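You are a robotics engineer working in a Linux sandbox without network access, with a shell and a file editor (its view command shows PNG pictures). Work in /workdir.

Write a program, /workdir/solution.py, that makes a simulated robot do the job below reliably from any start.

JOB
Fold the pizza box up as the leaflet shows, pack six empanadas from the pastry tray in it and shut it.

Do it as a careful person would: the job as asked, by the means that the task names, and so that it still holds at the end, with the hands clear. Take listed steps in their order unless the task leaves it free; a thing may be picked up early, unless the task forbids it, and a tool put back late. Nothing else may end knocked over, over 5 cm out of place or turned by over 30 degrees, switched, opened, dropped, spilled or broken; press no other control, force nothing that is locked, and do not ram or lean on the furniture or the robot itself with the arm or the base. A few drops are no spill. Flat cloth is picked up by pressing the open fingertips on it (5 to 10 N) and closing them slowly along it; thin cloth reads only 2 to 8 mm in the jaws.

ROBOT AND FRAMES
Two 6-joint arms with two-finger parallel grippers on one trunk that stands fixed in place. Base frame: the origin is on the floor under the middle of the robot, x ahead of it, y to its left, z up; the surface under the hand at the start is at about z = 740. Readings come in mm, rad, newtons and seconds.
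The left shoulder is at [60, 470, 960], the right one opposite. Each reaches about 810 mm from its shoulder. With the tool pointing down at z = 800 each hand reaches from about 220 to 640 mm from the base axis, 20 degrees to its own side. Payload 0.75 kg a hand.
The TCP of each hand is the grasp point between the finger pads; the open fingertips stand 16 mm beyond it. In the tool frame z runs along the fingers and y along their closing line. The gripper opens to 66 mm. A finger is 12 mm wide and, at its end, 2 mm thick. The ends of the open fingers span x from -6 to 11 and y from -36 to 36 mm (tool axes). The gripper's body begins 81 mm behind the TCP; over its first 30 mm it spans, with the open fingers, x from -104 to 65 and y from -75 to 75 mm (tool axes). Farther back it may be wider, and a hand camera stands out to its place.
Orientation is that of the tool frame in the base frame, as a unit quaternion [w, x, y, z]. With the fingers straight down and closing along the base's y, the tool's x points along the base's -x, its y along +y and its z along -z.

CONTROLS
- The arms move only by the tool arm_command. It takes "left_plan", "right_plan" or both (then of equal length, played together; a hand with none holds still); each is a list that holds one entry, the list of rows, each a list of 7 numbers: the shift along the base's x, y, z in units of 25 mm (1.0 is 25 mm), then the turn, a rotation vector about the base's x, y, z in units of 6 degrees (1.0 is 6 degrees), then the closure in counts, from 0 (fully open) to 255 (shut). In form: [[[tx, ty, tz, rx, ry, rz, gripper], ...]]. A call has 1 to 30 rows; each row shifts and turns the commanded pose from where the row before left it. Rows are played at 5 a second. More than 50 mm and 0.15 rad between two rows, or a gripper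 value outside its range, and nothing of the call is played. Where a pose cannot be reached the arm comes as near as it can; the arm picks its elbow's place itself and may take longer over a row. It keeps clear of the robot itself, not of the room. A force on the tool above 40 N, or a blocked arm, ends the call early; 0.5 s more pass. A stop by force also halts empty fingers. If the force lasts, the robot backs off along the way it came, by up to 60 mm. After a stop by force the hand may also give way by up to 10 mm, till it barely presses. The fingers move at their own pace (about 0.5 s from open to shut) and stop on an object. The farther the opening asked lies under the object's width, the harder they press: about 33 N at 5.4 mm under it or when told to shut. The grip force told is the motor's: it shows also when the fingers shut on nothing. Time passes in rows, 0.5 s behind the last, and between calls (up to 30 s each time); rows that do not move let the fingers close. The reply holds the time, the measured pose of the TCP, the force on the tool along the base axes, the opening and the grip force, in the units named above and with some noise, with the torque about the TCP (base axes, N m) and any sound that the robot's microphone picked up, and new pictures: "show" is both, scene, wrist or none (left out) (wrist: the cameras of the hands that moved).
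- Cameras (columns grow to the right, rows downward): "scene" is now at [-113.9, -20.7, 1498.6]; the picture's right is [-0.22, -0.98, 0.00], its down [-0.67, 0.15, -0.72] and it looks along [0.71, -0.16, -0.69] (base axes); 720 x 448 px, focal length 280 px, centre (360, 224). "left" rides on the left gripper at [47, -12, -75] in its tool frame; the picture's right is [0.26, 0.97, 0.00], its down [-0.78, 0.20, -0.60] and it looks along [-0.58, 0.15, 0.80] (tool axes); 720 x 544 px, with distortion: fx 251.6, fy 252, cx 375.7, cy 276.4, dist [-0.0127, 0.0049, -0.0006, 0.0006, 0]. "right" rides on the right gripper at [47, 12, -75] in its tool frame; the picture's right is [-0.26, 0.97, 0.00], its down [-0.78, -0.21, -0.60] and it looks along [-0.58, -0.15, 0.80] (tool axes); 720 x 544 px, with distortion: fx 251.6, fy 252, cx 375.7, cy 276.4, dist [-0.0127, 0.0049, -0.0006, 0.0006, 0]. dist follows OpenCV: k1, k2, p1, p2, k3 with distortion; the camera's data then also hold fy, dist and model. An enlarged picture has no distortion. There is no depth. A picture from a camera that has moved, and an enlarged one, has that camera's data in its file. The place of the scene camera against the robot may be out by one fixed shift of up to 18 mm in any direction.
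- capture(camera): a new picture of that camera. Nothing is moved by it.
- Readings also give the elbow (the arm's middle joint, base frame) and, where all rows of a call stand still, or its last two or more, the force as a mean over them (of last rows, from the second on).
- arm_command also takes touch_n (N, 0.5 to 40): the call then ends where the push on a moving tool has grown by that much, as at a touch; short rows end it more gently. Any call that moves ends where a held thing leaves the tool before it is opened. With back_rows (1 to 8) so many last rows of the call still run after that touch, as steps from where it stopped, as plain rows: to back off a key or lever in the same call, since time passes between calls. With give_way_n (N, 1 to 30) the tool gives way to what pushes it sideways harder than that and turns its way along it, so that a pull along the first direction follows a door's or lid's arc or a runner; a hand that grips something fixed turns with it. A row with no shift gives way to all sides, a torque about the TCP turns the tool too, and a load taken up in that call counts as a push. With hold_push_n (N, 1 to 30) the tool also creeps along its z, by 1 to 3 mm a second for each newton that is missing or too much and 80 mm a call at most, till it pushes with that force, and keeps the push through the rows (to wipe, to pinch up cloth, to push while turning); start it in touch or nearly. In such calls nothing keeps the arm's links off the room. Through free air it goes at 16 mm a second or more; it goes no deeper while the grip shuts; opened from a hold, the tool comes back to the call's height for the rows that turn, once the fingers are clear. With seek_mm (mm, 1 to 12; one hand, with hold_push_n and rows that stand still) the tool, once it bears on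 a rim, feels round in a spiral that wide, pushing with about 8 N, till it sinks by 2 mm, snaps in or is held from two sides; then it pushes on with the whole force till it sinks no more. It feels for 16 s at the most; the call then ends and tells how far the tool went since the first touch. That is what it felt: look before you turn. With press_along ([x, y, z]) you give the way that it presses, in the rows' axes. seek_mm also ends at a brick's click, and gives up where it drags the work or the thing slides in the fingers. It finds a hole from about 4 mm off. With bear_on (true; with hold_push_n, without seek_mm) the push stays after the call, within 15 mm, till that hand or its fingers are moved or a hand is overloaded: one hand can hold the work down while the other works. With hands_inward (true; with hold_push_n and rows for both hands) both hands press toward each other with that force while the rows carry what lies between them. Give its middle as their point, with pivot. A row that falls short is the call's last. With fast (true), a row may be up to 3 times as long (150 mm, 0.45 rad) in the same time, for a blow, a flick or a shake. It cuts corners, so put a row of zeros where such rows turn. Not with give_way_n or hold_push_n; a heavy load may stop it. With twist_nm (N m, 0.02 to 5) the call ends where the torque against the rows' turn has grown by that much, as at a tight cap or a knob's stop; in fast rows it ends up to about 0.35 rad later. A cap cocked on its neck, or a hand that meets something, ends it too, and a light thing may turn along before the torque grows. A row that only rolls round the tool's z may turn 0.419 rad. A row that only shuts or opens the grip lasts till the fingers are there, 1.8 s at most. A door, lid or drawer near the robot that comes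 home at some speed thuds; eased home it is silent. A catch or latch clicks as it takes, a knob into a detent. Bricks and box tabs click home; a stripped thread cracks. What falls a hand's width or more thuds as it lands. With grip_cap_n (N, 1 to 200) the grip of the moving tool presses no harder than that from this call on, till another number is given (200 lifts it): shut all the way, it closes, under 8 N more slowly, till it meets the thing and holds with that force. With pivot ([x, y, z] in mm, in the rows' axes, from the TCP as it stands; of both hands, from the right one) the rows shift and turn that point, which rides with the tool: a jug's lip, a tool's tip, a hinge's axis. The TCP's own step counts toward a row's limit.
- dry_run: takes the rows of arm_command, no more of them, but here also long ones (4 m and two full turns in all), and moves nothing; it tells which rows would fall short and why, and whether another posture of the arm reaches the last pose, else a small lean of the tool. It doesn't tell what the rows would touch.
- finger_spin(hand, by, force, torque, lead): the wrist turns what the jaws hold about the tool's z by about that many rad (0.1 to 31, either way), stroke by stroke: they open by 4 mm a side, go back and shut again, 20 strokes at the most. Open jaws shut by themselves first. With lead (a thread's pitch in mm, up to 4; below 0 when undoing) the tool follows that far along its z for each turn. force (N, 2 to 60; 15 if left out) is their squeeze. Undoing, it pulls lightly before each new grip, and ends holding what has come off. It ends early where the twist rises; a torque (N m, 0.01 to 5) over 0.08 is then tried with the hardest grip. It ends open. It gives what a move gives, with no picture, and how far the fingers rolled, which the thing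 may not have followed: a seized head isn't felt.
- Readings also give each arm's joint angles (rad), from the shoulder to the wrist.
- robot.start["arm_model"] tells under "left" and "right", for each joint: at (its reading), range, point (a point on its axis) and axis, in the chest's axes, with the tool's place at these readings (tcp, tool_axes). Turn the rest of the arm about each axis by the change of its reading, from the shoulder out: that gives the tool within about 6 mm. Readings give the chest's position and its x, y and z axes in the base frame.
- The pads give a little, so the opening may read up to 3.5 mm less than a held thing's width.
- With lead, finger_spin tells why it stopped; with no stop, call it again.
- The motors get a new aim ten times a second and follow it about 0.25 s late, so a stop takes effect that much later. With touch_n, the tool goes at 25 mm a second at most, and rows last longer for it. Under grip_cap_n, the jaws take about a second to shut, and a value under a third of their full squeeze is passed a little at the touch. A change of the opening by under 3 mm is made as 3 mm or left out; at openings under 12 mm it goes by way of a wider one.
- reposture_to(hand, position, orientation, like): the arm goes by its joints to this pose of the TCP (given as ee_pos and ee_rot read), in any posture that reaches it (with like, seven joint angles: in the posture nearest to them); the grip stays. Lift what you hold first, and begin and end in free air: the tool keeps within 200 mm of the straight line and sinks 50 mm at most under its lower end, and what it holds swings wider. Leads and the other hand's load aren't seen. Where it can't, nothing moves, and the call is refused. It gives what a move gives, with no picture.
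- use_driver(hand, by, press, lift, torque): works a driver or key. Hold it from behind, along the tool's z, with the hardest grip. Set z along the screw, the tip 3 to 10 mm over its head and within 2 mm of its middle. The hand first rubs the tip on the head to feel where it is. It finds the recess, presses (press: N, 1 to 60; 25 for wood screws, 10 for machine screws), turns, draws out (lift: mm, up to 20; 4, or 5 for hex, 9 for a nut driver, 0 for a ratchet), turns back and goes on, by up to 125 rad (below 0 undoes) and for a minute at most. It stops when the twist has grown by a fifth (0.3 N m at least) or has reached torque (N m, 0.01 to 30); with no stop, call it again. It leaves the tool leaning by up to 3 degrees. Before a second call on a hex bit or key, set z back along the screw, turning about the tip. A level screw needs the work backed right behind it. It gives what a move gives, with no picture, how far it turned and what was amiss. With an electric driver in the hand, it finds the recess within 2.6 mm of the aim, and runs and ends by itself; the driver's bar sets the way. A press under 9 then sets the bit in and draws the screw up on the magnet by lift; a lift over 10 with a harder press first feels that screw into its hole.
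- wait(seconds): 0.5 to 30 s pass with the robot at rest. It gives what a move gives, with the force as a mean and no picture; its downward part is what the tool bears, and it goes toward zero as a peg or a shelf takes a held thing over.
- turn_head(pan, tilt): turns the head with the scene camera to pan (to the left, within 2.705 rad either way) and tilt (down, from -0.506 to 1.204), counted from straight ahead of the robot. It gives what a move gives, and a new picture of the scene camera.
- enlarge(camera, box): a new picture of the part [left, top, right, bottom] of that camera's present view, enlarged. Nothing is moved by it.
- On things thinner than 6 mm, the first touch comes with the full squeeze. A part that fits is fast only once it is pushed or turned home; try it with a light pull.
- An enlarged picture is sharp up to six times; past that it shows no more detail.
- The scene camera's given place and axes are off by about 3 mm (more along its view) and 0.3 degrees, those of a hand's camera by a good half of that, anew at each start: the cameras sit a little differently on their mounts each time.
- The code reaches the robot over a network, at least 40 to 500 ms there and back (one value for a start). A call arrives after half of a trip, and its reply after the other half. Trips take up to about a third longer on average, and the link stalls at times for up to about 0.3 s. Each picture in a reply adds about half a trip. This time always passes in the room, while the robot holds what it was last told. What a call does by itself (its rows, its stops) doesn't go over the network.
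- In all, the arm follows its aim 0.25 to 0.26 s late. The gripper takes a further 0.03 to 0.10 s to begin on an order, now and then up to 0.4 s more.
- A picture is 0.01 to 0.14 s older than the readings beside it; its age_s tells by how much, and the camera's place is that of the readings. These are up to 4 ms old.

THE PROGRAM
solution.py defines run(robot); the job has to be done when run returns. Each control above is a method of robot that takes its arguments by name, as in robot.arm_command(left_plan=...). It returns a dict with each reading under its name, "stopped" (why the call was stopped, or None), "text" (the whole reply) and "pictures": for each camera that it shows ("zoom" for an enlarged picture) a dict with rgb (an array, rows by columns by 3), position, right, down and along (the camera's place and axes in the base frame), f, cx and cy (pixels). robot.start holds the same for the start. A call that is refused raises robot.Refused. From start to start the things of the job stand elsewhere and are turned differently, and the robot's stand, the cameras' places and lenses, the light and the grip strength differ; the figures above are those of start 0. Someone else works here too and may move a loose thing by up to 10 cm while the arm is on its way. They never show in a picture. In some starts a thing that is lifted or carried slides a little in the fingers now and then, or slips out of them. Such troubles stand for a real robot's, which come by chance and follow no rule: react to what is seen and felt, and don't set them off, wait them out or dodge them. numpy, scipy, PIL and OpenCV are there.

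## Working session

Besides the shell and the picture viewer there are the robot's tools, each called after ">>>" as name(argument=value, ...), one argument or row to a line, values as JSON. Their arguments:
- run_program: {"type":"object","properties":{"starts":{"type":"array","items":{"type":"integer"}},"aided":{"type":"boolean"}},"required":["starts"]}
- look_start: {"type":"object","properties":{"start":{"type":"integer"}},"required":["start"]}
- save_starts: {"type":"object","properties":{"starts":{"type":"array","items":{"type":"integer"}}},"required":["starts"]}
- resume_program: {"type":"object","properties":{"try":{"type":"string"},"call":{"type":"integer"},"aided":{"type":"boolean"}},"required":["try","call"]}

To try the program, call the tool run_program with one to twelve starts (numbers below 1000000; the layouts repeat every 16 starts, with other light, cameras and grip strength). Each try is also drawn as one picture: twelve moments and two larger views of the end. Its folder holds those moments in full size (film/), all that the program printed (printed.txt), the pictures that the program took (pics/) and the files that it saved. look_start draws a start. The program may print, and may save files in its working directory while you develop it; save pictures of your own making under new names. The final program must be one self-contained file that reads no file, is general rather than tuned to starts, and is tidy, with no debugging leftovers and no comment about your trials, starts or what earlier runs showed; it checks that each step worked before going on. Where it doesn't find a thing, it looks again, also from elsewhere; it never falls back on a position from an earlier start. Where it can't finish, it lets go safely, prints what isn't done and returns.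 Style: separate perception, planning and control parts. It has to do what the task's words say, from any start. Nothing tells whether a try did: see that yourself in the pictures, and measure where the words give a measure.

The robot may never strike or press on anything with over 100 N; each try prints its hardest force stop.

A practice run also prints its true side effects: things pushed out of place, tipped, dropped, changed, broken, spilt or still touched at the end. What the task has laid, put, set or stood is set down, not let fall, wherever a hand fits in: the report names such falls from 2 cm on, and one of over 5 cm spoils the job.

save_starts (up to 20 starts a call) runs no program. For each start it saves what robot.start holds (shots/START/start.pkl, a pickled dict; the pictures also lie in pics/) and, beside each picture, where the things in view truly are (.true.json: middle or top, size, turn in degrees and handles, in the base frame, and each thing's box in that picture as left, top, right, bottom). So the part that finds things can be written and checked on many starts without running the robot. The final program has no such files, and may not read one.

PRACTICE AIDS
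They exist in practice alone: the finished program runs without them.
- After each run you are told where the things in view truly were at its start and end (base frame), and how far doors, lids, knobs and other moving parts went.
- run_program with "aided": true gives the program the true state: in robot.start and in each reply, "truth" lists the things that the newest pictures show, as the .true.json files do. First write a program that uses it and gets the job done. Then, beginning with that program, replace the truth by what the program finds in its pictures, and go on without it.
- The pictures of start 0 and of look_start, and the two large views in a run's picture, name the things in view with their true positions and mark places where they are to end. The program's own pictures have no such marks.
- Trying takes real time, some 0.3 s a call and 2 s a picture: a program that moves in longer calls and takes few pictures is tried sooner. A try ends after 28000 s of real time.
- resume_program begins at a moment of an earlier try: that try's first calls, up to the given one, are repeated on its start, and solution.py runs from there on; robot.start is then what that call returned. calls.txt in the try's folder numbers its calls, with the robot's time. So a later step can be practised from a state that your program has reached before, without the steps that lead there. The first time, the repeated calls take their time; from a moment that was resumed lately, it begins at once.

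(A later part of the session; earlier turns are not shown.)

>>> run_program(
  starts=[9,3,4,13,11,6],
  aided=true,
)

```text
start 9: the program ran to its end; ended at 813 s after 466 calls; force stops 8, the hardest at 50 N; side effects: none; picture: runs/059_start9/film.png
truly, at the start (base frame, mm): pizza box middle [373.0, -314.0, 741.0], turned 172.0 degrees; empanada middle [408.0, 30.0, 758.0], turned -97.0 degrees; pizza box inside top [373.0, -315.0, 743.0], turned 172.0 degrees; empanada middle [414.0, 146.0, 758.0], turned -91.0 degrees; empanada middle [248.0, 155.0, 758.0], turned -89.0 degrees; empanada middle [325.0, 34.0, 758.0], turned -90.0 degrees; empanada middle [331.0, 150.0, 758.0], turned -95.0 degrees; empanada middle [242.0, 39.0, 758.0], turned -96.0 degrees; pastry tray middle [328.0, 92.0, 746.0], turned -93.0 degrees; pizza box front wall middle [392.0, -179.0, 741.0], turned to -0.0 degrees (shut 90.0, open 0.0); pizza box wall top middle [396.0, -151.0, 741.0], turned to -0.0 degrees (shut 90.0, open 0.0); pizza box inner wall middle [400.0, -124.0, 741.0], turned to 0.0 degrees (shut 90.0, open 0.0); pizza box left front ear middle [542.0, -198.0, 741.0], turned to 0.0 degrees (shut 90.0, open 0.0); pizza box left side middle [523.0, -335.0, 741.0], turned to 0.0 degrees (shut 90.0, open 0.0); pizza box right front ear middle [243.0, -157.0, 741.0], turned to 0.0 degrees (shut 90.0, open 0.0); pizza box right side middle [224.0, -293.0, 741.0], turned to 0.0 degrees (shut 90.0, open 0.0)
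truly, at the end (base frame, mm): pizza box middle [440.0, -342.0, 742.0], turned 175.0 degrees; empanada middle [408.0, 30.0, 758.0], turned -97.0 degrees; pizza box inside top [440.0, -343.0, 743.0], turned 175.0 degrees; empanada middle [414.0, 146.0, 758.0], turned -91.0 degrees; empanada middle [248.0, 155.0, 758.0], turned -89.0 degrees; empanada middle [325.0, 34.0, 758.0], turned -90.0 degrees; empanada middle [331.0, 150.0, 758.0], turned -95.0 degrees; empanada middle [242.0, 39.0, 758.0], turned -96.0 degrees; pizza box right side middle [313.0, -332.0, 766.0], turned to 87.7 degrees (shut 90.0, open 0.0); pizza box right front ear middle [317.0, -195.0, 766.0], turned to -13.6 degrees (shut 90.0, open 0.0); pizza box right back ear middle [296.0, -466.0, 766.0], turned to -13.6 degrees (shut 90.0, open 0.0); pizza box front wall middle [451.0, -206.0, 742.0], turned to 0.1 degrees (shut 90.0, open 0.0); pizza box back wall middle [430.0, -478.0, 742.0], turned to 0.0 degrees (shut 90.0, open 0.0); pizza box wall top middle [453.0, -178.0, 742.0], turned to -0.0 degrees (shut 90.0, open 0.0); pizza box inner wall middle [456.0, -151.0, 742.0], turned to 0.0 degrees (shut 90.0, open 0.0); pizza box left side middle [568.0, -352.0, 766.0], turned to 85.6 degrees (shut 90.0, open 0.0)
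truly, parts that move: pizza box front wall turns from 90 (shut) to 0 (open) degrees: -0 at the start, -0 to 0.3 on the way, 0.1 at the end; pizza box wall top turns from 90 (shut) to 0 (open) degrees: -0 at the start, -0.1 to -0 on the way, -0 at the end; pizza box inner wall turns from 90 (shut) to 0 (open) degrees: 0 at the start, 0 to 0 on the way, 0 at the end; pizza box left front ear turns from 90 (shut) to 0 (open) degrees: 0 at the start, -24 to 0.1 on the way, -8.9 at the end; pizza box left side turns from 90 (shut) to 0 (open) degrees: 0 at the start, 0 to 144.7 on the way, 85.6 at the end; pizza box right front ear turns from 90 (shut) to 0 (open) degrees: 0 at the start, -28.6 to 0 on the way, -13.6 at the end; pizza box right side turns from 90 (shut) to 0 (open) degrees: 0 at the start, 0 to 146.9 on the way, 87.7 at the end; pizza box back wall turns from 90 (shut) to 0 (open) degrees: -0 at the start, -0 to 0.1 on the way, 0 at the end

start 3: the program ran to its end; ended at 674 s after 372 calls; force stops 2, the hardest at 46 N; side effects: none; picture: runs/059_start3/film.png
truly, at the start (base frame, mm): pizza box middle [447.0, -328.0, 741.0], turned -178.0 degrees; empanada middle [448.0, 58.0, 758.0], turned -75.0 degrees; pizza box inside top [447.0, -330.0, 743.0], turned -178.0 degrees; empanada middle [367.0, 41.0, 758.0], turned -81.0 degrees; empanada middle [529.0, 75.0, 758.0], turned -82.0 degrees; empanada middle [506.0, 189.0, 758.0], turned -76.0 degrees; empanada middle [343.0, 155.0, 758.0], turned -74.0 degrees; empanada middle [424.0, 172.0, 758.0], turned -80.0 degrees; pastry tray middle [437.0, 115.0, 746.0], turned -78.0 degrees; pizza box right front ear middle [291.0, -197.0, 741.0], turned to 0.0 degrees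 (shut 90.0, open 0.0); pizza box wall top middle [440.0, -164.0, 741.0], turned to -0.0 degrees (shut 90.0, open 0.0); pizza box inner wall middle [439.0, -137.0, 741.0], turned to 0.0 degrees (shut 90.0, open 0.0); pizza box front wall middle [442.0, -192.0, 741.0], turned to -0.0 degrees (shut 90.0, open 0.0); pizza box right side middle [296.0, -334.0, 741.0], turned to 0.0 degrees (shut 90.0, open 0.0); pizza box left front ear middle [592.0, -185.0, 741.0], turned to 0.0 degrees (shut 90.0, open 0.0); pizza box right back ear middle [302.0, -470.0, 741.0], turned to 0.0 degrees (shut 90.0, open 0.0)
truly, at the end (base frame, mm): pizza box middle [460.0, -337.0, 742.0], turned 171.0 degrees; empanada middle [448.0, 58.0, 758.0], turned -75.0 degrees; pizza box inside top [459.0, -339.0, 743.0], turned 171.0 degrees; empanada middle [367.0, 41.0, 758.0], turned -81.0 degrees; empanada middle [529.0, 75.0, 758.0], turned -82.0 degrees; empanada middle [506.0, 189.0, 758.0], turned -76.0 degrees; empanada middle [343.0, 155.0, 758.0], turned -74.0 degrees; empanada middle [424.0, 172.0, 758.0], turned -80.0 degrees; pizza box back wall middle [437.0, -471.0, 741.0], turned to -0.0 degrees (shut 90.0, open 0.0); pizza box right side middle [333.0, -316.0, 766.0], turned to 85.6 degrees (shut 90.0, open 0.0); pizza box left side middle [586.0, -358.0, 766.0], turned to 85.1 degrees (shut 90.0, open 0.0); pizza box right back ear middle [305.0, -448.0, 765.0], turned to -12.6 degrees (shut 90.0, open 0.0); pizza box left back ear middle [568.0, -492.0, 766.0], turned to -8.1 degrees (shut 90.0, open 0.0); pizza box right front ear middle [380.0, -209.0, 768.0], turned to 80.6 degrees (shut 90.0, open 0.0); pizza box front wall middle [482.0, -203.0, 742.0], turned to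 0.0 degrees (shut 90.0, open 0.0); pizza box lid middle [416.0, -601.0, 741.0], turned to 0.0 degrees (shut 90.0, open 0.0)
truly, parts that move: pizza box right front ear turns from 90 (shut) to 0 (open) degrees: 0 at the start, -29.4 to 137.6 on the way, 80.6 at the end; pizza box wall top turns from 90 (shut) to 0 (open) degrees: -0 at the start, -0 to -0 on the way, -0 at the end; pizza box inner wall turns from 90 (shut) to 0 (open) degrees: 0 at the start, 0 to 0 on the way, -0 at the end; pizza box front wall turns from 90 (shut) to 0 (open) degrees: -0 at the start, -0 to 0.3 on the way, 0 at the end; pizza box right side turns from 90 (shut) to 0 (open) degrees: 0 at the start, 0 to 147 on the way, 85.6 at the end; pizza box left front ear turns from 90 (shut) to 0 (open) degrees: 0 at the start, -22.4 to 0 on the way, -8.2 at the end; pizza box right back ear turns from 90 (shut) to 0 (open) degrees: 0 at the start, -29.3 to 0.1 on the way, -12.6 at the end; pizza box lid turns from 90 (shut) to 0 (open) degrees: 0 at the start, 0 to 0 on the way, 0 at the end

start 4: the program ran to its end; ended at 177 s after 103 calls; force stops 0; side effects: none; picture: runs/059_start4/film.png
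truly, at the start (base frame, mm): pizza box middle [473.0, -325.0, 741.0], turned -169.0 degrees; empanada middle [582.0, 160.0, 758.0], turned -93.0 degrees; pizza box inside top [473.0, -327.0, 743.0], turned -169.0 degrees; empanada middle [500.0, 168.0, 758.0], turned -97.0 degrees; empanada middle [406.0, 60.0, 758.0], turned -98.0 degrees; empanada middle [489.0, 52.0, 758.0], turned -92.0 degrees; empanada middle [571.0, 44.0, 758.0], turned -99.0 degrees; empanada middle [417.0, 176.0, 758.0], turned -91.0 degrees; pizza box wall top middle [440.0, -164.0, 741.0], turned to -0.0 degrees (shut 90.0, open 0.0); pizza box inner wall middle [435.0, -138.0, 741.0], turned to 0.0 degrees (shut 90.0, open 0.0); pizza box front wall middle [446.0, -192.0, 741.0], turned to -0.0 degrees (shut 90.0, open 0.0); pizza box right front ear middle [298.0, -220.0, 741.0], turned to 0.0 degrees (shut 90.0, open 0.0); pastry tray middle [495.0, 110.0, 746.0], turned -95.0 degrees; pizza box right side middle [324.0, -355.0, 741.0], turned to 0.0 degrees (shut 90.0, open 0.0); pizza box left front ear middle [594.0, -161.0, 741.0], turned to 0.0 degrees (shut 90.0, open 0.0); pizza box left side middle [621.0, -296.0, 741.0], turned to 0.0 degrees (shut 90.0, open 0.0)
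truly, at the end (base frame, mm): pizza box middle [408.0, -347.0, 741.0], turned -173.0 degrees; empanada middle [582.0, 160.0, 758.0], turned -93.0 degrees; pizza box inside top [409.0, -348.0, 743.0], turned -173.0 degrees; empanada middle [500.0, 168.0, 758.0], turned -97.0 degrees; empanada middle [406.0, 60.0, 758.0], turned -98.0 degrees; empanada middle [489.0, 52.0, 758.0], turned -92.0 degrees; empanada middle [571.0, 44.0, 758.0], turned -99.0 degrees; empanada middle [417.0, 176.0, 758.0], turned -91.0 degrees; pizza box back wall middle [426.0, -482.0, 742.0], turned to 0.0 degrees (shut 90.0, open 0.0); pizza box left side middle [558.0, -328.0, 742.0], turned to 0.0 degrees (shut 90.0, open 0.0); pizza box right side middle [258.0, -366.0, 742.0], turned to 0.0 degrees (shut 90.0, open 0.0); pizza box left back ear middle [575.0, -463.0, 742.0], turned to 0.0 degrees (shut 90.0, open 0.0); pizza box right back ear middle [276.0, -500.0, 742.0], turned to 0.0 degrees (shut 90.0, open 0.0); pizza box front wall middle [391.0, -212.0, 742.0], turned to 0.0 degrees (shut 90.0, open 0.0); pizza box lid middle [442.0, -612.0, 742.0], turned to -0.0 degrees (shut 90.0, open 0.0); pizza box wall top middle [388.0, -184.0, 742.0], turned to 0.0 degrees (shut 90.0, open 0.0)
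truly, parts that move: pizza box wall top turns from 90 (shut) to 0 (open) degrees: -0 at the start, -0 to -0 on the way, 0 at the end; pizza box inner wall turns from 90 (shut) to 0 (open) degrees: 0 at the start, 0 to 0 on the way, 0 at the end; pizza box front wall turns from 90 (shut) to 0 (open) degrees: -0 at the start, -0 to -0 on the way, 0 at the end; pizza box right front ear turns from 90 (shut) to 0 (open) degrees: 0 at the start, 0 to 0 on the way, 0 at the end; pizza box right side turns from 90 (shut) to 0 (open) degrees: 0 at the start, 0 to 0 on the way, 0 at the end; pizza box left front ear turns from 90 (shut) to 0 (open) degrees: 0 at the start, 0 to 0 on the way, 0 at the end; pizza box left side turns from 90 (shut) to 0 (open) degrees: 0 at the start, 0 to 0 on the way, 0 at the end; pizza box right lid wing turns from 90 (shut) to 0 (open) degrees: 0 at the start, 0 to 0 on the way, 0 at the end

start 13: the program ran to its end; ended at 1027 s after 541 calls; force stops 5, the hardest at 50 N; side effects: none; picture: runs/059_start13/film.png
truly, at the start (base frame, mm): pizza box middle [311.0, -311.0, 741.0], turned -176.0 degrees; empanada middle [258.0, 29.0, 758.0], turned -90.0 degrees; pizza box inside top [311.0, -313.0, 743.0], turned -176.0 degrees; empanada middle [423.0, 37.0, 758.0], turned -91.0 degrees; empanada middle [341.0, 33.0, 758.0], turned -84.0 degrees; empanada middle [335.0, 149.0, 758.0], turned -89.0 degrees; empanada middle [418.0, 153.0, 758.0], turned -85.0 degrees; empanada middle [252.0, 145.0, 758.0], turned -83.0 degrees; pastry tray middle [338.0, 91.0, 746.0], turned -87.0 degrees; pizza box front wall middle [302.0, -175.0, 741.0], turned to -0.0 degrees (shut 90.0, open 0.0); pizza box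 left front ear middle [452.0, -164.0, 741.0], turned to 0.0 degrees (shut 90.0, open 0.0); pizza box wall top middle [300.0, -147.0, 741.0], turned to -0.0 degrees (shut 90.0, open 0.0); pizza box inner wall middle [298.0, -120.0, 741.0], turned to 0.0 degrees (shut 90.0, open 0.0); pizza box left side middle [462.0, -301.0, 741.0], turned to 0.0 degrees (shut 90.0, open 0.0); pizza box leaflet middle [670.0, -224.0, 873.0], turned -94.0 degrees; pizza box right side middle [160.0, -322.0, 741.0], turned to 0.0 degrees (shut 90.0, open 0.0)
truly, at the end (base frame, mm): pizza box middle [367.0, -368.0, 742.0], turned -178.0 degrees; empanada middle [258.0, 29.0, 758.0], turned -90.0 degrees; pizza box inside top [367.0, -369.0, 743.0], turned -178.0 degrees; empanada middle [423.0, 37.0, 758.0], turned -91.0 degrees; empanada middle [341.0, 33.0, 758.0], turned -84.0 degrees; empanada middle [335.0, 149.0, 758.0], turned -89.0 degrees; empanada middle [418.0, 153.0, 758.0], turned -85.0 degrees; empanada middle [252.0, 145.0, 758.0], turned -83.0 degrees; pizza box right lid wing middle [233.0, -642.0, 742.0], turned to 0.1 degrees (shut 90.0, open 0.0); pizza box lid flap middle [378.0, -761.0, 742.0], turned to 0.0 degrees (shut 90.0, open 0.0); pizza box lid middle [374.0, -635.0, 741.0], turned to 0.0 degrees (shut 90.0, open 0.0); pizza box right back ear middle [268.0, -482.0, 769.0], turned to 82.6 degrees (shut 90.0, open 0.0); pizza box back wall middle [371.0, -504.0, 741.0], turned to -0.0 degrees (shut 90.0, open 0.0); pizza box left lid wing middle [516.0, -634.0, 742.0], turned to 0.1 degrees (shut 90.0, open 0.0); pizza box left back ear middle [504.0, -499.0, 765.0], turned to -8.5 degrees (shut 90.0, open 0.0); pizza box right side middle [238.0,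 -371.0, 766.0], turned to 83.3 degrees (shut 90.0, open 0.0)
truly, parts that move: pizza box front wall turns from 90 (shut) to 0 (open) degrees: -0 at the start, -0 to 0.2 on the way, 0 at the end; pizza box left front ear turns from 90 (shut) to 0 (open) degrees: 0 at the start, -19.9 to 3.6 on the way, 3.6 at the end; pizza box wall top turns from 90 (shut) to 0 (open) degrees: -0 at the start, -0.1 to -0 on the way, -0 at the end; pizza box inner wall turns from 90 (shut) to 0 (open) degrees: 0 at the start, 0 to 0 on the way, -0 at the end; pizza box left side turns from 90 (shut) to 0 (open) degrees: 0 at the start, 0 to 143.2 on the way, 84 at the end; pizza box right side turns from 90 (shut) to 0 (open) degrees: 0 at the start, 0 to 146.5 on the way, 83.3 at the end; pizza box back wall turns from 90 (shut) to 0 (open) degrees: -0 at the start, -0 to -0 on the way, -0 at the end; pizza box lid turns from 90 (shut) to 0 (open) degrees: 0 at the start, 0 to 0 on the way, 0 at the end

start 11: the program ran to its end; ended at 641 s after 351 calls; force stops 1, the hardest at 50 N; side effects: none; picture: runs/059_start11/film.png
truly, at the start (base frame, mm): pizza box middle [484.0, -330.0, 741.0], turned 177.0 degrees; empanada middle [588.0, 171.0, 758.0], turned -89.0 degrees; pizza box inside top [484.0, -331.0, 743.0], turned 177.0 degrees; empanada middle [422.0, 175.0, 758.0], turned -87.0 degrees; empanada middle [505.0, 173.0, 758.0], turned -93.0 degrees; empanada middle [502.0, 57.0, 758.0], turned -88.0 degrees; empanada middle [419.0, 59.0, 758.0], turned -94.0 degrees; empanada middle [585.0, 55.0, 758.0], turned -95.0 degrees; pizza box right front ear middle [342.0, -184.0, 741.0], turned to 0.0 degrees (shut 90.0, open 0.0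); pizza box front wall middle [492.0, -194.0, 741.0], turned to -0.0 degrees (shut 90.0, open 0.0); pizza box wall top middle [494.0, -166.0, 741.0], turned to -0.0 degrees (shut 90.0, open 0.0); pizza box inner wall middle [496.0, -139.0, 741.0], turned to 0.0 degrees (shut 90.0, open 0.0); pizza box right side middle [334.0, -321.0, 741.0], turned to 0.0 degrees (shut 90.0, open 0.0); pizza box left front ear middle [643.0, -201.0, 741.0], turned to 0.0 degrees (shut 90.0, open 0.0); pizza box right back ear middle [326.0, -456.0, 741.0], turned to 0.0 degrees (shut 90.0, open 0.0); pizza box back wall middle [476.0, -466.0, 741.0], turned to -0.0 degrees (shut 90.0, open 0.0)
truly, at the end (base frame, mm): pizza box middle [456.0, -349.0, 741.0], turned 168.0 degrees; empanada middle [588.0, 171.0, 758.0], turned -89.0 degrees; pizza box inside top [456.0, -351.0, 743.0], turned 168.0 degrees; empanada middle [422.0, 175.0, 758.0], turned -87.0 degrees; empanada middle [505.0, 173.0, 758.0], turned -93.0 degrees; empanada middle [502.0, 57.0, 758.0], turned -88.0 degrees; empanada middle [419.0, 59.0, 758.0], turned -94.0 degrees; empanada middle [585.0, 55.0, 758.0], turned -95.0 degrees; pizza box back wall middle [427.0, -482.0, 742.0], turned to 0.0 degrees (shut 90.0, open 0.0); pizza box right side middle [330.0, -321.0, 766.0], turned to 82.4 degrees (shut 90.0, open 0.0); pizza box left side middle [582.0, -377.0, 766.0], turned to 84.2 degrees (shut 90.0, open 0.0); pizza box right back ear middle [300.0, -454.0, 766.0], turned to -1.1 degrees (shut 90.0, open 0.0); pizza box left back ear middle [556.0, -509.0, 766.0], turned to -4.9 degrees (shut 90.0, open 0.0); pizza box right front ear middle [382.0, -217.0, 770.0], turned to 81.0 degrees (shut 90.0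, open 0.0); pizza box front wall middle [486.0, -216.0, 742.0], turned to 0.0 degrees (shut 90.0, open 0.0); pizza box lid middle [399.0, -610.0, 741.0], turned to -0.0 degrees (shut 90.0, open 0.0)
truly, parts that move: pizza box right front ear turns from 90 (shut) to 0 (open) degrees: 0 at the start, -14 to 138.6 on the way, 81 at the end; pizza box front wall turns from 90 (shut) to 0 (open) degrees: -0 at the start, -0 to 0.4 on the way, 0 at the end; pizza box wall top turns from 90 (shut) to 0 (open) degrees: -0 at the start, -0.1 to -0 on the way, -0.1 at the end; pizza box inner wall turns from 90 (shut) to 0 (open) degrees: 0 at the start, 0 to 0 on the way, -0 at the end; pizza box right side turns from 90 (shut) to 0 (open) degrees: 0 at the start, 0 to 141.2 on the way, 82.4 at the end; pizza box left front ear turns from 90 (shut) to 0 (open) degrees: 0 at the start, -16.4 to 0 on the way, -5 at the end; pizza box right back ear turns from 90 (shut) to 0 (open) degrees: 0 at the start, -14 to 0.1 on the way, -1.1 at the end; pizza box back wall turns from 90 (shut) to 0 (open) degrees: -0 at the start, -0.3 to -0 on the way, 0 at the end

start 6: the program ran to its end; ended at 1525 s after 819 calls; force stops 2, the hardest at 48 N; side effects: none; picture: runs/059_start6/film.png
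truly, at the start (base frame, mm): pizza box middle [403.0, -372.0, 741.0], turned -178.0 degrees; empanada middle [327.0, -11.0, 758.0], turned -92.0 degrees; pizza box inside top [403.0, -374.0, 743.0], turned -178.0 degrees; empanada middle [421.0, 96.0, 758.0], turned -93.0 degrees; empanada middle [256.0, 112.0, 758.0], turned -91.0 degrees; empanada middle [410.0, -19.0, 758.0], turned -99.0 degrees; empanada middle [338.0, 104.0, 758.0], turned -97.0 degrees; empanada middle [245.0, -3.0, 758.0], turned -98.0 degrees; pastry tray middle [333.0, 46.0, 746.0], turned -95.0 degrees; pizza box front wall middle [398.0, -236.0, 741.0], turned to -0.0 degrees (shut 90.0, open 0.0); pizza box wall top middle [397.0, -208.0, 741.0], turned to -0.0 degrees (shut 90.0, open 0.0); pizza box inner wall middle [396.0, -181.0, 741.0], turned to 0.0 degrees (shut 90.0, open 0.0); pizza box right side middle [251.0, -378.0, 741.0], turned to 0.0 degrees (shut 90.0, open 0.0); pizza box left side middle [554.0, -367.0, 741.0], turned to 0.0 degrees (shut 90.0, open 0.0); pizza box back wall middle [407.0, -508.0, 741.0], turned to -0.0 degrees (shut 90.0, open 0.0); pizza box right front ear middle [247.0, -240.0, 741.0], turned to 0.0 degrees (shut 90.0, open 0.0)
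truly, at the end (base frame, mm): pizza box middle [391.0, -344.0, 741.0], turned -169.0 degrees; empanada middle [327.0, -11.0, 758.0], turned -92.0 degrees; pizza box inside top [391.0, -345.0, 743.0], turned -169.0 degrees; empanada middle [256.0, 112.0, 758.0], turned -91.0 degrees; empanada middle [410.0, -19.0, 758.0], turned -99.0 degrees; empanada middle [338.0, 104.0, 758.0], turned -97.0 degrees; empanada middle [245.0, -3.0, 758.0], turned -98.0 degrees; pizza box inner wall middle [359.0, -181.0, 796.0], turned to 7.3 degrees (shut 90.0, open 0.0); pizza box right front ear middle [270.0, -253.0, 770.0], turned to 81.0 degrees (shut 90.0, open 0.0); pizza box left side middle [519.0, -319.0, 766.0], turned to 82.2 degrees (shut 90.0, open 0.0); pizza box wall top middle [361.0, -192.0, 771.0], turned to 27.1 degrees (shut 90.0, open 0.0); pizza box front wall middle [365.0, -214.0, 755.0], turned to 32.2 degrees (shut 90.0, open 0.0); pizza box left back ear middle [513.0, -433.0, 769.0], turned to 83.4 degrees (shut 90.0, open 0.0); pizza box left front ear middle [469.0, -215.0, 770.0], turned to 83.2 degrees (shut 90.0, open 0.0); pizza box back wall middle [418.0, -477.0, 742.0], turned to 0.0 degrees (shut 90.0, open 0.0); pizza box right side middle [264.0, -369.0, 766.0], turned to 81.8 degrees (shut 90.0, open 0.0)
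truly, parts that move: pizza box front wall turns from 90 (shut) to 0 (open) degrees: -0 at the start, -1.6 to 66.7 on the way, 32.2 at the end; pizza box wall top turns from 90 (shut) to 0 (open) degrees: -0 at the start, -0 to 53 on the way, 27.1 at the end; pizza box inner wall turns from 90 (shut) to 0 (open) degrees: 0 at the start, -0.2 to 18.5 on the way, 7.3 at the end; pizza box right side turns from 90 (shut) to 0 (open) degrees: 0 at the start, 0 to 147.7 on the way, 81.8 at the end; pizza box left side turns from 90 (shut) to 0 (open) degrees: 0 at the start, 0 to 143.7 on the way, 82.2 at the end; pizza box back wall turns from 90 (shut) to 0 (open) degrees: -0 at the start, -0 to 0.2 on the way, 0 at the end; pizza box right front ear turns from 90 (shut) to 0 (open) degrees: 0 at the start, -33.6 to 138.1 on the way, 81 at the end; pizza box left front ear turns from 90 (shut) to 0 (open) degrees: 0 at the start, -18.1 to 141.8 on the way, 83.2 at the end
```

```bash
cd /workdir; python3 dev/sm.py 059 | cut -c1-1800
```

```text
##### 059_start11
look#12 478,-328,-3 e[-6.1 1.4 0.4] s0.79 | look#15 478,-328,-3 e[-6.2 1.4 0.4] s0.78 | look#18 478,-328,-3 e[-6.1 1.4 0.4] s0.78 | look#22 478,-328,-3 e[-6. 1.4 0.4] s0.79 | look#25 478,-328,-3 e[-6.1 1.4 0.4] s0.75 | look#29 478,-328,-3 e[-6.2 1.4 0.4] s0.79 | look#32 478,-328,-3 e[-6.1 1.6 0.3] s0.76 | L5 L7 L7 look#35 487,-323,-3 e[2.3 7. 0.3] s0.78 | CK0 call 38 t 78 real 89 [ 484.4 -329.8 -3.3] | 
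look#42 487,-323,-3 e[2.2 6.7 0.4] s0.77 | look#46 436,-337,-4 e[2.7 6.6 0.4] s0.75 | look#48 436,-337,-4 e[2.8 6.5 0.4] s0.75 | look#52 429,-340,-3 e[2.8 6.6 0.6] s0.75 | look#54 429,-340,-3 e[2.9 6.5 0.5] s0.75 | look#58 429,-340,-3 e[2.9 6.5 0.6] s0.74 | look#60 429,-340,-3 e[2.9 6.4 0.5] s0.79 | look#64 430,-339,-3 e[2.8 6.2 0.5] s0.76 | look#66 430,-339,-3 e[2.8 6.2 0.5] s0.75 | look#70 429,-339,-3 e[2.7 6.1 0.6] s0.77 | P31 fs=-0/0 > fs=-0/0 > fs=2/3 > fs=6/6 > fs=6/7 > fs=10/10 > fs=20/21 > fs=35/37 look#160 396,-348,-2 e[3.1 5.8 0.7] s0.76 | look#164 422,-337,-1 e[2.7 6.2 0.5] s0.76 | P6 fs=36/37 > fs=75/74 >> fs=85/85 look#193 415,-339,-0 e[2.7 6.1 0.5] s0.78 | look#197 440,-342,0 e[3.2 6.5 0.5] s0.73 | P6 ns=1/0 > ns=5/4 > ns=17/16 > ns=27/37 WRONG#238 (s0.42#238) ns=35/37 > ns=69/69 [#263 right 50 N  stroke:1360] >> ns=84/84 CK1 call 268 t 509 real 671 fbe=-5 ffe=-5 fs=84 nbe=-1 nfe=-1 ns=84 [ 463.6 -343.2 -2.3] | 
look#271 466,-336,-2 e[2.2 6.9 0.4] s0.76 | look#275 454,-339,-1 e[2.4 6.6 0.3] s0.79 | P6 ns=84/84 nfe=-1/-1 nfe=82/81 ns=82/82 look#290 426,-360,-14 e[3.2 6.1 0.5] s0.64 | look#294 453,-346,-13 e[2.9 6.4 0.5] s0.71 | look#296 453,-346,-13 e[2.9 6.5 0.5] s0.73 | look#300 454,-345,-13 e[3. 6.5 0.4] s0.71 | look#302 454,-345,-13 e[2.9 6.6 0.4] s0.74 | look#306 460,-340,-12 e[2.7 6.5 0.4] s0.72 | look#308 459,-339,-12 e[2.6 6.6 0.4] s0.71 | look#312 460,-340,-12 e[2.9 6.5 0.4] s0.73 | look#314 460,-339,-12 e[2.8 6.6 0.4] s0.72 | look#318 460,-342,-12 e[2.9 6.5 0.5] s0.73 | look#320 460,-342,-12 e[2.8 6.6 0.5] s0.73 | look#324 464,-342,-12 e[2.8 6.4 0.6] s0.72 | look#326 464,-342,-12 e[2.7 6.5 0.6] s0.73 | look#330 464,-341,-12 e[2.7 6.6 0.6] s0.71 | look#332 464,-341,-12 e[2.7 6.6 0.6] s0.73 | look#336 463,-342,-12 e[2.9 6.7 0.6] s0.70 | look#338 462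,-342,-12 e[2.9 6.7 0.6] s0.73 | look#342 459,-342,-12 e[2.7 6.6 0.4] s0.71 | look#344 459,-342,-12 e[2.7 6.6 0.4] s0.71 | look#348 459,-342,-12 e[2.9 6.6 0.4] s0.72 | FAILED Failure('the box cannot be dragged into place') ['fold_ears:1411', 'insist:1765', 'insist:1301', 'a:1763', 'turn_ear:1392', 'place:1770', 'place:1331', 'insist:1765', 'insist:1306'] fbe=-5 ffe=-5 fs=84 nbe=-1 nfe=81 ns=82 [ 456.4 -349. -12.3] | END real 849 cpu 51 | 
##### 059_start13
look#12 309,-317,4 e[-2.2 -5.4 0.2] s0.88 | look#15 309,-317,4 e[-2.5 -5.3 0.1] s0.88 | look#18 309,-317,4 e[-2.2 -5.3 0.2] s0.86 | look#22 309,-317,4 e[-2.3 -5.4 0.2] s0.85 | look#25 309,-317,4 e[-2.3 -5.4 0.3] s0.87 | look#29 309,-317,4 e[-2.3 -5.4 0.2] s0.83 | look#32 309,-317,4 e[-2.2 -5.3 0.1] s0.85 | L5 L5 L5 look#35 308,-311,4 e[-3.3 0.7 0.2] s0.87 | CK0 call 38 t 92 real 101 [ 311. -311.5 3.9] | 
look#42 308,-311,4 e[-3.4 0.6 0.2] s0.94 | look#46 344,-335,4 e[-3.6 0.6 0. ] s0.88 | look#48 344,-335,4 e[-3.5 0.6 0. ] s0.87 | look#52 356,-340,5 e[-3.7 0.5 0.1] s0.86 | look#54 356,-339,5 e[-3.7 0.5 0.2] s0.85 | look#58 356,-340,5 e[-3.5 0.6 -0. ] s0.86 | look#60 357,-340,5 e[-3.5 0.6 -0. ] s0.87 | look#64 357,-341,5 e[-3.4 0.5 0.2] s0.84 | look#66 357,-341,5 e[-3.3 0.5 0.2] s0.88 | look#70 357,-340,5 e[-3.6 0.6 0.2] s0.86 | look#72 357,-340,5 e[-3.6 0.6 0.2] s0.85 | look#76 357,-341,5 e[-3.7 0.6 0.1] s0.85 | P37 fs=0/0 > fs=0/0 > fs=1/1 look#105 337,-351,7 e[-3.7 0.4 0.2] s0.87 | look#109 359,-343,5 e[-3.3 0.5 0.3] s0.87 | look#111 359,-343,5 e[-3.3 0.6 0.3] s0.85 | look#115 359,-343,5 e[-3.4 0.5 0.1] s0.86 | look#117 359,-343,5 e[-3.5 0.6 0.1] s0.82 | look#121 358,-343,5 e[-3.6 0.6 0.1] s0.86 | look#123 358,-343,5 e[-3.6 0.6 0.1] s0.83 | look#127 359,-342,5 e[-3.5 0.5 0.1] s0.86 | look#129 358,-342,5 e[-3.5 0.5 0.2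] s0.84 | look#133 359,-340,5 e[-3.4 0.6 0.1] s0.86 | look#135 359,-340,5 e[-3.3 0.6 0.1] s0.85 | look#139 359,-340,5 e[-3.4 0.6 -0.1] s0.84 | look#141 359,-340,5 e[-3.4 0.6 -0.1] s0.86 | look#145 358,-340,5 e[-3.6 0.5 0.1] s0.86 | P42 fs=1/1 > fs=10/10 > fs=13/13 look#174 343,-347,6 e[-3.5 0.5 0. ] s0.90 | look#178 355,-343,5 e[-3.1 0.6 0.1] s0.89 | look#180 355,-343,5 e[-3.2 0.6 0.1] s0.88 | look#184 358,-342,5 e[-3.3 0.7 0.1] s0.88 | look#186 358,-342,5 e[-3.2 0.7 0.1] s0.88 | look#190 358,-342,5 e[-3.3 0.7 0.1] s0.90 | look#192 358,-342,5 e[-3.3 0.7 0.1] s0.90 | look#196 358,-342,5 e[-3.3 0.5 0.2] s0.88 | look#198 358,-342,5 e[-3.3 0.5 0.2] s0.87 | look#202 358,-342,5 e[-3.3 0.5 0.2] s0.89 | look#204 358,-342,5 e[-3.3 0.5 0.2] s0.89 | look#208 359,-342,5 e[-3.4 0.3 0.1] s0.90 | look#210 359,-342,5 e[-3.4 0.4 0.1] s0.87 | look#214 359,-342,5 e[-3.3 0.4
ns=87/88 nfe=-14/-13 nfe=84/83 ns=86/86 look#483 421,-351,-10 e[-3.9 0.6 0.1] s0.69 | look#487 430,-343,-8 e[-3.7 0.5 -0.1] s0.69 | look#489 430,-343,-8 e[-3.8 0.5 -0.1] s0.69 | look#493 433,-342,-7 e[-4. 0.5 0. ] s0.71 | look#495 433,-342,-8 e[-4.1 0.6 -0. ] s0.72 | look#499 434,-340,-7 e[-4. 0.5 0.1] s0.71 | look#501 434,-340,-7 e[-4. 0.6 0. ] s0.69 | look#505 436,-339,-6 e[-4.1 0.9 -0.1] s0.72 | look#507 436,-339,-6 e[-4. 0.9 -0.1] s0.73 | look#511 438,-339,-6 e[-4.2 0.4 -0. ] s0.72 | look#513 439,-339,-6 e[-4.1 0.4 -0. ] s0.74 | look#517 437,-341,-6 e[-4.3 0.9 -0.1] s0.72 | P36 ns=85/86 nbe=-12/-13 nbe=81/83 ns=83/83 look#532 425,-316,3 e[-4.1 0.4 -0.2] s0.80 | look#536 381,-368,-1 e[13.6 -0.3 -2.8] s0.19 | look#539 380,-367,-1 e[12.6 0.4 -2.6] s0.22 | look#540 380,-367,-1 e[12.9 0.8 -2.6] s0.27 | FAILED Failure('the box cannot be made out') ['fold_ears:1411', 'insist:1765', 'insist:1301', 'a:1763', 'turn_ear:1392',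 'place:1770', 'place:1331', 'insist:1765', 'insist:1301', 'a:1763', 'drag:1328', 'look:1233'] fbe=-8 ffe=4 fs=84 nbe=83 nfe=83 ns=83 [ 367.2 -367.7 1.5] | END real 1301 cpu 78 | 
##### 059_start3
look#12 445,-312,2 e[-2.1 16. 0.1] s0.87 | look#15 445,-312,2 e[-2.1 16. 0.1] s0.88 | look#18 445,-312,2 e[-2.3 16.1 0.1] s0.87 | look#22 445,-312,2 e[-2.1 16. 0.1] s0.82 | look#25 445,-312,2 e[-2.1 16. 0.1] s0.84 | look#29 445,-312,2 e[-2.1 16. 0.1] s0.89 | look#32 445,-312,2 e[-1.8 16.2 -0.1] s0.85 | L5 L7 L7 look#35 447,-332,2 e[-0.3 -3.2 -0.1] s0.88 | CK0 call 38 t 83 real 92 [ 446.9 -328.3 2.5] | 
look#42 447,-332,2 e[-0.6 -3.3 0.1] s0.88 | look#46 428,-337,2 e[-0.7 -3.4 0.1] s0.89 | look#48 428,-337,2 e[-0.7 -3.4 0.2] s0.87 | look#52 425,-339,2 e[-0.7 -3.6 0.1] s0.87 | look#54 424,-339,2 e[-0.7 -3.6 0.1] s0.88 | look#58 424,-338,2 e[-0.8 -3.5 0. ] s0.87 | look#60 424,-338,2 e[-0.8 -3.5 0. ] s0.89 | look#64 424,-338,2 e[-0.6 -3.4 0.1] s0.89 | look#66 424,-338,2 e[-0.6 -3.4 0.1] s0.91 | look#70 424,-338,2 e[-0.5 -3.4 0. ] s0.89 | P31 fs=0/0 > fs=10/11 > fs=24/26 > fs=37/39 look#115 392,-353,4 e[-0.5 -3.6 0.1] s0.85 | look#119 417,-342,2 e[-0.4 -3.7 0.1] s0.87 | P6 fs=38/39 > fs=76/75 [#144 held stroke:1358] >> fs=81/80 >> fs=85/86 look#166 401,-348,3 e[-0.5 -3.6 0.1] s0.82 | look#170 441,-340,1 e[-0.5 -3.7 -0. ] s0.84 | P6 ns=1/0 [#177 right 46 N  stroke:1353] > ns=1/0 [#184 right 42 N  land:1341] BLOCKED the right hand was stopped ['attempt:1380', 'g:1755', 'stroke:1352'] | look#187 442,-341,1 e[-0.6 -3.5 0. ] s0.84 | ns=1/0 > ns=4/5 > ns=12/12 > ns=23/23 > ns=31/31 > ns=69/70 look#256 480,-337,-0 e[-0.5 -3.5 0.1] s0.81 | look#260 454,-337,0 e[-0.6 -3.5 0. ] s0.78 | P6 ns=69/70 [#269 held stroke:1358] >> ns=77/78 look#275 475,-338,-2 e[-0.6 -3.4 0.2] s0.74 | look#279 449,-338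,-0 e[-0.6 -3.5 -0.1] s0.76 | P6 ns=77/78 >> ns=87/88 CK1 call 295 t 552 real 729 fbe=-8 ffe=-8 fs=85 nbe=-13 nfe=-13 ns=88 [ 451.6 -333.4 -0.7] | 
ns=87/88 nfe=-13/-13 nfe=82/81 ns=87/86 look#311 426,-361,-13 e[-2. -3.2 0.4] s0.66 | look#315 450,-342,-10 e[-1.9 -3.1 0.1] s0.67 | look#317 449,-342,-10 e[-2. -3.1 0.2] s0.68 | look#321 451,-342,-10 e[-1.9 -3.4 0.3] s0.69 | look#323 451,-342,-10 e[-1.9 -3.3 0.3] s0.66 | look#327 458,-337,-10 e[-1.9 -3.2 0.3] s0.71 | look#329 459,-337,-10 e[-1.9 -3.2 0.3] s0.67 | look#333 460,-338,-10 e[-1.9 -2.8 0.2] s0.67 | look#335 460,-338,-10 e[-1.8 -2.8 0.2] s0.68 | look#339 460,-338,-10 e[-2.1 -2.8 0.3] s0.68 | look#341 460,-338,-10 e[-2.1 -2.8 0.3] s0.69 | look#345 456,-341,-9 e[-1.9 -2.9 0.2] s0.70 | look#347 456,-341,-9 e[-1.9 -3. 0.2] s0.69 | look#351 456,-341,-9 e[-1.9 -3.5 0.1] s0.70 | look#353 456,-341,-9 e[-2. -3.4 0.1] s0.70 | look#357 457,-341,-9 e[-2. -3.1 0.2] s0.69 | look#359 457,-341,-9 e[-1.9 -3.1 0.2] s0.69 | look#363 457,-341,-9 e[-2. -3.2 0. ] s0.72 | look#365 457,-341,-9 e[-2. -3.2 0. ] s0.68 | look#369 458,-340,-9 e[-2. -3.1 0.3] s0.70 | FAILED Failure('the box cannot be dragged into place') ['fold_ears:1411', 'insist:1765', 'insist:1301', 'a:1763', 'turn_ear:1392', 'place:1770', 'place:1331', 'insist:1765', 'insist:1306'] fbe=-8 ffe=-8 fs=85 nbe=-13 nfe=81 ns=86 [ 459.6 -337. -9.6] | END real 895 cpu 55 | 
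##### 059_start4
look#12 469,-332,11 e[-3.6 -6.9 0.2] s0.81 | look#15 469,-332,11 e[-3.6 -6.9 0.1] s0.84 | look#18 469,-332,11 e[-3.6 -6.9 0.1] s0.83 | look#22 469,-332,11 e[-3.6 -6.8 0.2] s0.82 | look#25 469,-332,11 e[-3.7 -6.9 0.1] s0.82 | look#29 469,-332,11 e[-3.7 -6.9 0.1] s0.87 | look#32 469,-332,11 e[-3.5 -6.9 0.1] s0.83 | L4 L7 L7 look#35 480,-318,11 e[7.2 6.9 0.1] s0.84 | CK0 call 38 t 83 real 94 [ 472.5 -325.3 11.2] | 
look#42 480,-318,11 e[7.1 6.9 0.1] s0.85 | look#46 425,-336,7 e[ 7.2 6.6 -0. ] s0.84 | look#48 425,-336,7 e[ 7.1 6.6 -0. ] s0.80 | look#52 421,-337,7 e[7.5 6.8 0.1] s0.81 | look#54 421,-337,7 e[7.5 6.9 0.1] s0.78 | look#58 421,-337,7 e[7.3 6.9 0.2] s0.79 | look#60 421,-337,7 e[7.3 7. 0.1] s0.77 | look#64 417,-337,7 e[7.1 6.8 0.1] s0.83 | look#66 417,-337,7 e[7.1 6.9 0.1] s0.83 | look#70 417,-337,7 e[7.2 7. 0.2] s0.82 | look#72 417,-337,7 e[7.1 7. 0.1] s0.80 | look#76 418,-337,7 e[7.4 6.8 0.1] s0.81 | look#78 417,-337,7 e[7.3 6.9 0.1] s0.82 | look#82 416,-337,7 e[7.2 6.7 0.1] s0.83 | look#84 416,-337,7 e[7.2 6.7 0. ] s0.81 | look#88 416,-340,7 e[7.3 6.7 0. ] s0.83 | look#90 416,-340,7 e[7.3 6.8 0. ] s0.82 | look#94 415,-340,7 e[7.1 6.6 0.1] s0.79 | look#96 415,-340,7 e[7.3 6.6 0.2] s0.82 | look#100 416,-340,7 e[7.6 6.8 0.1] s0.81 | FAILED Failure('the box cannot be dragged into place') ['fold_sides:1387', 'fold:1383', 'place:1770', 'place:1331', 'insist:1765', 'insist:1306'] [ 408.2 -346.8 7.2] | END real 218 cpu 20 | 
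##### 059_start6
look#12 414,-370,2 e[11.4 2. -0.3] s0.87 | look#15 414,-370,2 e[11.3 2. -0.3] s0.89 | look#18 414,-370,2 e[11.4 2. -0.3] s0.88 | look#21 414,-370,2 e[11.5 2. -0.2] s0.84 | look#24 414,-370,2 e[11.5 2. -0.2] s0.81 | look#28 414,-370,2 e[11.3 2. -0.3] s0.87 | look#31 414,-370,2 e[11.3 1.7 -0.1] s0.86 | L7 L7 L7 look#34 407,-374,2 e[ 4.3 -1.6 -0.3] s0.86 | CK0 call 37 t 83 real 98 [ 402.5 -372.4 2. ] | 
look#40 407,-374,2 e[ 4.1 -1.6 -0.3] s0.86 | look#44 398,-349,1 e[ 4.6 -1.6 -0.4] s0.87 | look#46 398,-349,1 e[ 4.6 -1.5 -0.4] s0.87 | look#50 398,-343,1 e[ 4.6 -1.6 -0.3] s0.89 | P12 fs=-0/0 > fs=0/1 > fs=4/4 > fs=9/10 > fs=14/16 > fs=27/29 > fs=31/46 WRONG#125 look#127 362,-352,1 e[ 4.4 -1.5 -0. ] s0.91 | look#131 391,-340,0 e[ 5. -1.6 -0.1] s0.87 | P6 fs=46/46 [#140 held stroke:1358] > fs=71/70 [#150 held stroke:1358] >> fs=77/77 look#156 366,-345,4 e[ 4.8 -1.5 -0.1] s0.87 | look#160 387,-340,2 e[ 4.9 -1.7 -0.2] s0.90 | P6 fs=78/76 >> fs=85/86 look#177 382,-343,2 e[ 4.9 -1.3 -0.2] s0.86 | look#181 438,-339,0 e[ 4.7 -1.9 -0.4] s0.88 | P6 ns=0/0 > ns=1/1 > ns=1/1 > ns=8/9 > ns=15/16 > ns=25/25 > ns=46/46 > ns=71/71 [#274 held stroke:1358] >> ns=78/78 look#280 476,-345,-5 e[ 4.5 -2. -0.4] s0.82 | look#284 457,-340,-4 e[ 4.3 -1.9 -0.3] s0.81 | look#286 457,-340,-4 e[ 4.3 -1.8 -0.3] s0.81 | look#290 457,-340,-4 e[ 4.1 -1.7 -0.5] s0.80 | look#292 457,-340,-4 e[ 4.1 -1.7 -0.5] s0.80 | look#296 456,-339,-4 e[ 4.4 -2. -0.4] s0.82 | look#298 456,-339,-4 e[ 4.4 -1.9 -0.4] s0.80 | look#302 453,-341,-4 e[ 4.2 -1.8 -0.4] s0.79 | look#304 453,-341,-4 e[ 4.4 -1.7 -0.4] s0.80 | look#308 453,-341,-4 e[ 4.1 -1.8 -0.4] s0.80 | P30 ns=77/78 >> ns=87/88 CK1 call 324 t 626 real 834 fbe=-6 ffe=-5 fs=85 nbe=-17 nfe=-17 ns=88 [ 452.6 -338.4 -3.8] | 
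look#327 457,-340,-4 e[ 4.2 -1.8 -0.2] s0.72 | look#331 457,-339,-4 e[ 4.2 -1.9 -0.2] s0.71 | look#333 457,-339,-4 e[ 4.2 -1.8 -0.2] s0.72 | look#337 456,-340,-4 e[ 4.2 -1.8 -0.3] s0.72 | look#339 456,-340,-4 e[ 4.2 -1.7 -0.3] s0.70 | look#343 456,-339,-4 e[ 4.3 -1.7 -0.4] s0.73 | look#345 457,-339,-4 e[ 4.3 -1.6 -0.4] s0.72 | look#349 454,-340,-4 e[ 4.2 -1.9 -0.3] s0.69 | P24 ns=87/87 nfe=-18/-17 nfe=82/81 ns=85/85 look#364 429,-361,-16 e[ 4.3 -1.5 -0.1] s0.71 | look#368 454,-343,-10 e[ 4.1 -1.6 -0.3] s0.76 | look#370 454,-343,-10 e[ 4. -1.5 -0.3] s0.76 | look#374 461,-337,-10 e[ 3.7 -2.1 -0.3] s0.77 | look#376 461,-337,-10 e[ 3.8 -2. -0.3] s0.73 | look#380 461,-338,-9 e[ 3.9 -1.8 -0.3] s0.77 | look#382 461,-338,-9 e[ 4. -1.8 -0.3] s0.72 | look#386 455,-343,-9 e[ 3.9 -1.8 -0.4] s0.74 | look#388 455,-343,-9 e[ 3.9 -1.8 -0.4] s0.77 | look#392 455,-343,-9 e[ 4.1 -1.9 -0.3] s0.77 | look#394 455,-343,-9 e[ 4.1 -1.8 -0.3] s0.77 | look#398 457,-343,-9 e[ 4.1 -1.7 -0.2] s0.77 | look#400 457,-342,-9 e[ 4.2 -1.7 -0.2] s0.76 | look#404 457,-343,-9 e[ 4.1 -1.7 -0.2] s0.77 | look#406 457,-342,-9 e[ 4.2 -1.7 -0.2] s0.77 | look#410 457,-343,-9 e[ 4.1 -1.7 -0.2] s0.77 | look#412 457,-342,-9 e[ 4.2 -1.6 -0.2] s0.77 | look#416 457,-343,-9 e[ 4.1 -1.7 -0.2] s0.79 | P54 ns=85/85 nbe=-16/-17 nbe=80/82 ns=81/82 look#431 441,-309,3 e[ 4.6 -1.8 -0.4] s0.81 | look#435 393,-368,2 e[ 4.6 -1.4 -0.4] s0.81 | P6 fs=85/85 fbe=-4/-6 fbe=82/84 fs=83/82 look#450 410,-351,-6 e[ 4.9 -1.8 -0.3] s0.78 | look#454 400,-369,-4 e[ 4.5 -1.4 -0.3] s0.76 | look#456 400,-369,-4 e[ 4.6 -1.5 -0.3] s0.75 | look#460 400,-369,-4 e[ 4.4 -1.6 -0.4] s0.80 | look#462 400,-369,-4 e[ 4.4 -1.7 -0.3] s0.77 | look#466 400,-369,-4 e[ 4.6 -1.7 -0.2] s0.79 | look#468 400,-369,-4 e[ 4.6 -1.8 -0.2] s0.75 | look#472 402,-369,-4 e[ 4.
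look#497 416,-385,3 e[ 4. -1.8 -0.3] s0.82 | look#501 394,-332,1 e[ 4.3 -1.5 -0.4] s0.84 | P6 wt=1/-0 > wt=2/0 !!#524 right hand OOR: row 1 (row 1: the arm can't take that pose from this posture; short by 0.0 mm and 0.07 rad) | > wt=3/0 !!#536 right hand OOR: row 1 (row 1: the arm can't take that pose from this posture; short by 0.0 mm and 0.052 rad) | > wt=13/9 !!#550 right hand OOR: row 1 (row 1: the arm can't take that pose from this posture; short by 0.0 mm and 0.052 rad) | > wt=15/12 look#556 382,-369,2 e[ 4.3 -1.6 -0.2] s0.83 | look#560 396,-331,1 e[ 4.8 -1.6 -0.2] s0.82 | P6 wt=17/12 [#571 right 48 N  stroke:1358] > wt=14/9 look#577 415,-359,8 e[ 4.2 -1.6 -0.4] s0.79 | look#581 391,-333,4 e[ 4.2 -1.5 -0.4] s0.81 | look#583 391,-333,4 e[ 4.3 -1.6 -0.4] s0.80 | look#587 391,-331,4 e[ 4.3 -1.3 -0.4] s0.80 | look#589 391,-331,4 e[ 4.2 -1.4 -0.4] s0.79 | look#593 391,-331,4 e[ 4. -1.5 -0.4] s0.80 | look#595 391,-331,4 e[ 4. -1.6 -0.4] s0.76 | look#599 391,-331,4 e[ 4.1 -1.5 -0.4] s0.77 | look#601 391,-331,4 e[ 4.1 -1.6 -0.4] s0.78 | look#605 391,-331,4 e[ 4.5 -1.5 -0.4] s0.79 | look#607 391,-331,4 e[ 4.5 -1.6 -0.4] s0.79 | look#611 393,-330,4 e[ 4.3 -1.5 -0.3] s0.78 | look#613 393,-331,4 e[ 4.3 -1.6 -0.2] s0.78 | look#617 393,-330,4 e[ 4.4 -1.3 -0.3] s0.78 | P42 wt=14/9 !!#630 right hand OOR: row 1 (row 1: the arm can't take that pose from this posture; short by 0.0 mm and 0.07 rad) | > wt=18/14 !!#644 right hand OOR: row 1 (row 1: the arm can't take that pose from this posture; short by 0.0 mm and 0.052 rad) | > wt=32/26 look#650 386,-348,4 e[ 4. -1.4 -0.2] s0.78 | look#654 397,-304,1 e[ 4.5 -1.6 -0.2] s0.77 | P6 look#662 397,-304,1 e[ 4.6 -1.5 -0.1] s0.72 | look#665 397,-304,1 e[ 4.6 -1.6 -0.2] s0.70 | look#669 397,-304,1 e[ 4.6 -1.5 -0.1] s0.76 | look#673 397,-304,
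##### 059_start9
look#12 383,-307,-8 e[ 9.2 6.1 -0.4] s0.82 | look#15 383,-308,-8 e[ 9.2 6.1 -0.4] s0.83 | look#18 382,-308,-8 e[ 9.1 6.1 -0.4] s0.79 | look#22 382,-307,-8 e[ 9.1 6.2 -0.4] s0.82 | look#25 382,-308,-8 e[ 9. 6.1 -0.4] s0.81 | look#29 383,-307,-8 e[ 9.2 6.1 -0.4] s0.86 | look#32 383,-308,-8 e[ 9.2 6.2 -0.5] s0.80 | L7 L7 L7 look#35 371,-313,-8 e[-2.1 0.8 -0.5] s0.83 | CK0 call 38 t 85 real 97 [ 373.3 -313.7 -7.9] | 
look#42 371,-313,-8 e[-2. 0.6 -0.3] s0.87 | look#46 368,-335,-7 e[-2.3 0.9 -0.3] s0.85 | look#48 368,-335,-7 e[-2.3 0.9 -0.3] s0.85 | look#52 366,-342,-7 e[-2.2 0.9 -0.4] s0.81 | look#54 366,-342,-7 e[-2.2 0.8 -0.4] s0.87 | look#58 366,-342,-7 e[-2.2 0.9 -0.4] s0.81 | look#60 366,-342,-7 e[-2.2 0.8 -0.4] s0.85 | look#64 366,-341,-7 e[-2.2 0.9 -0.4] s0.79 | look#66 366,-342,-7 e[-2.2 0.8 -0.4] s0.83 | look#70 368,-339,-7 e[-2.2 0.8 -0.5] s0.82 | look#72 368,-339,-7 e[-2.3 0.7 -0.5] s0.84 | look#76 367,-341,-7 e[-2.2 0.8 -0.4] s0.86 | look#78 368,-341,-7 e[-2.1 0.8 -0.4] s0.84 | look#82 367,-341,-7 e[-2.2 0.8 -0.4] s0.84 | look#84 368,-341,-7 e[-2.1 0.8 -0.4] s0.85 | look#88 367,-341,-7 e[-2.2 0.9 -0.4] s0.86 | P49 fs=0/0 > fs=2/2 > fs=5/5 > fs=8/9 look#129 349,-345,-5 e[-2.1 0.9 -0.3] s0.88 | look#133 357,-340,-3 e[-2.1 1. -0.4] s0.82 | look#135 358,-340,-3 e[-2.1 0.9 -0.4] s0.87 | look#139 360,-339,-3 e[-2.1 1. -0.4] s0.87 | look#141 360,-339,-3 e[-2.1 1. -0.4] s0.85 | look#145 360,-340,-3 e[-2.1 0.8 -0.5] s0.86 | look#147 360,-340,-3 e[-2. 0.8 -0.5] s0.85 | look#151 360,-340,-3 e[-2.3 0.8 -0.2] s0.85 | P24 fs=8/9 > fs=20/22 > fs=39/39 > fs=75/74 [#198 held stroke:1358] >> fs=80/79 look#204 323,-350,0 e[-2.4 1.3 -0.3] s0.87 | look#208 355,-341,0 e[-2.2 0.9 -0.3] s0.85 | P6 fs=79/79 >> fs=87/86 look#225 347,-344,1 e[-2.3 1. -0.4] s0.80 | look#229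 418,-340,-0 e[-3.4 0.5 -0.6] s0.81 | P6 ns=0/0 > ns=-0/0 > ns=0/0 [#263 right 46 N  land:1341] BLOCKED the right hand was stopped ['attempt:1380', 'g:1755', 'stroke:1352'] | look#266 424,-340,-1 e[-3.6 0.6 -0.6] s0.76 | ns=-0/0 [#273 right 43 N  stroke:1353] > ns=-0/0 > ns=0/1 [#293 right 50 N  stroke:1353] > ns=-0/1 [#303 right 40 N  stroke:1358] > ns=0/1 > ns=1/2 [#323 right 43 N  stroke:1353] > ns=1/2 > ns=9/11 > ns=22/24 [#3
```

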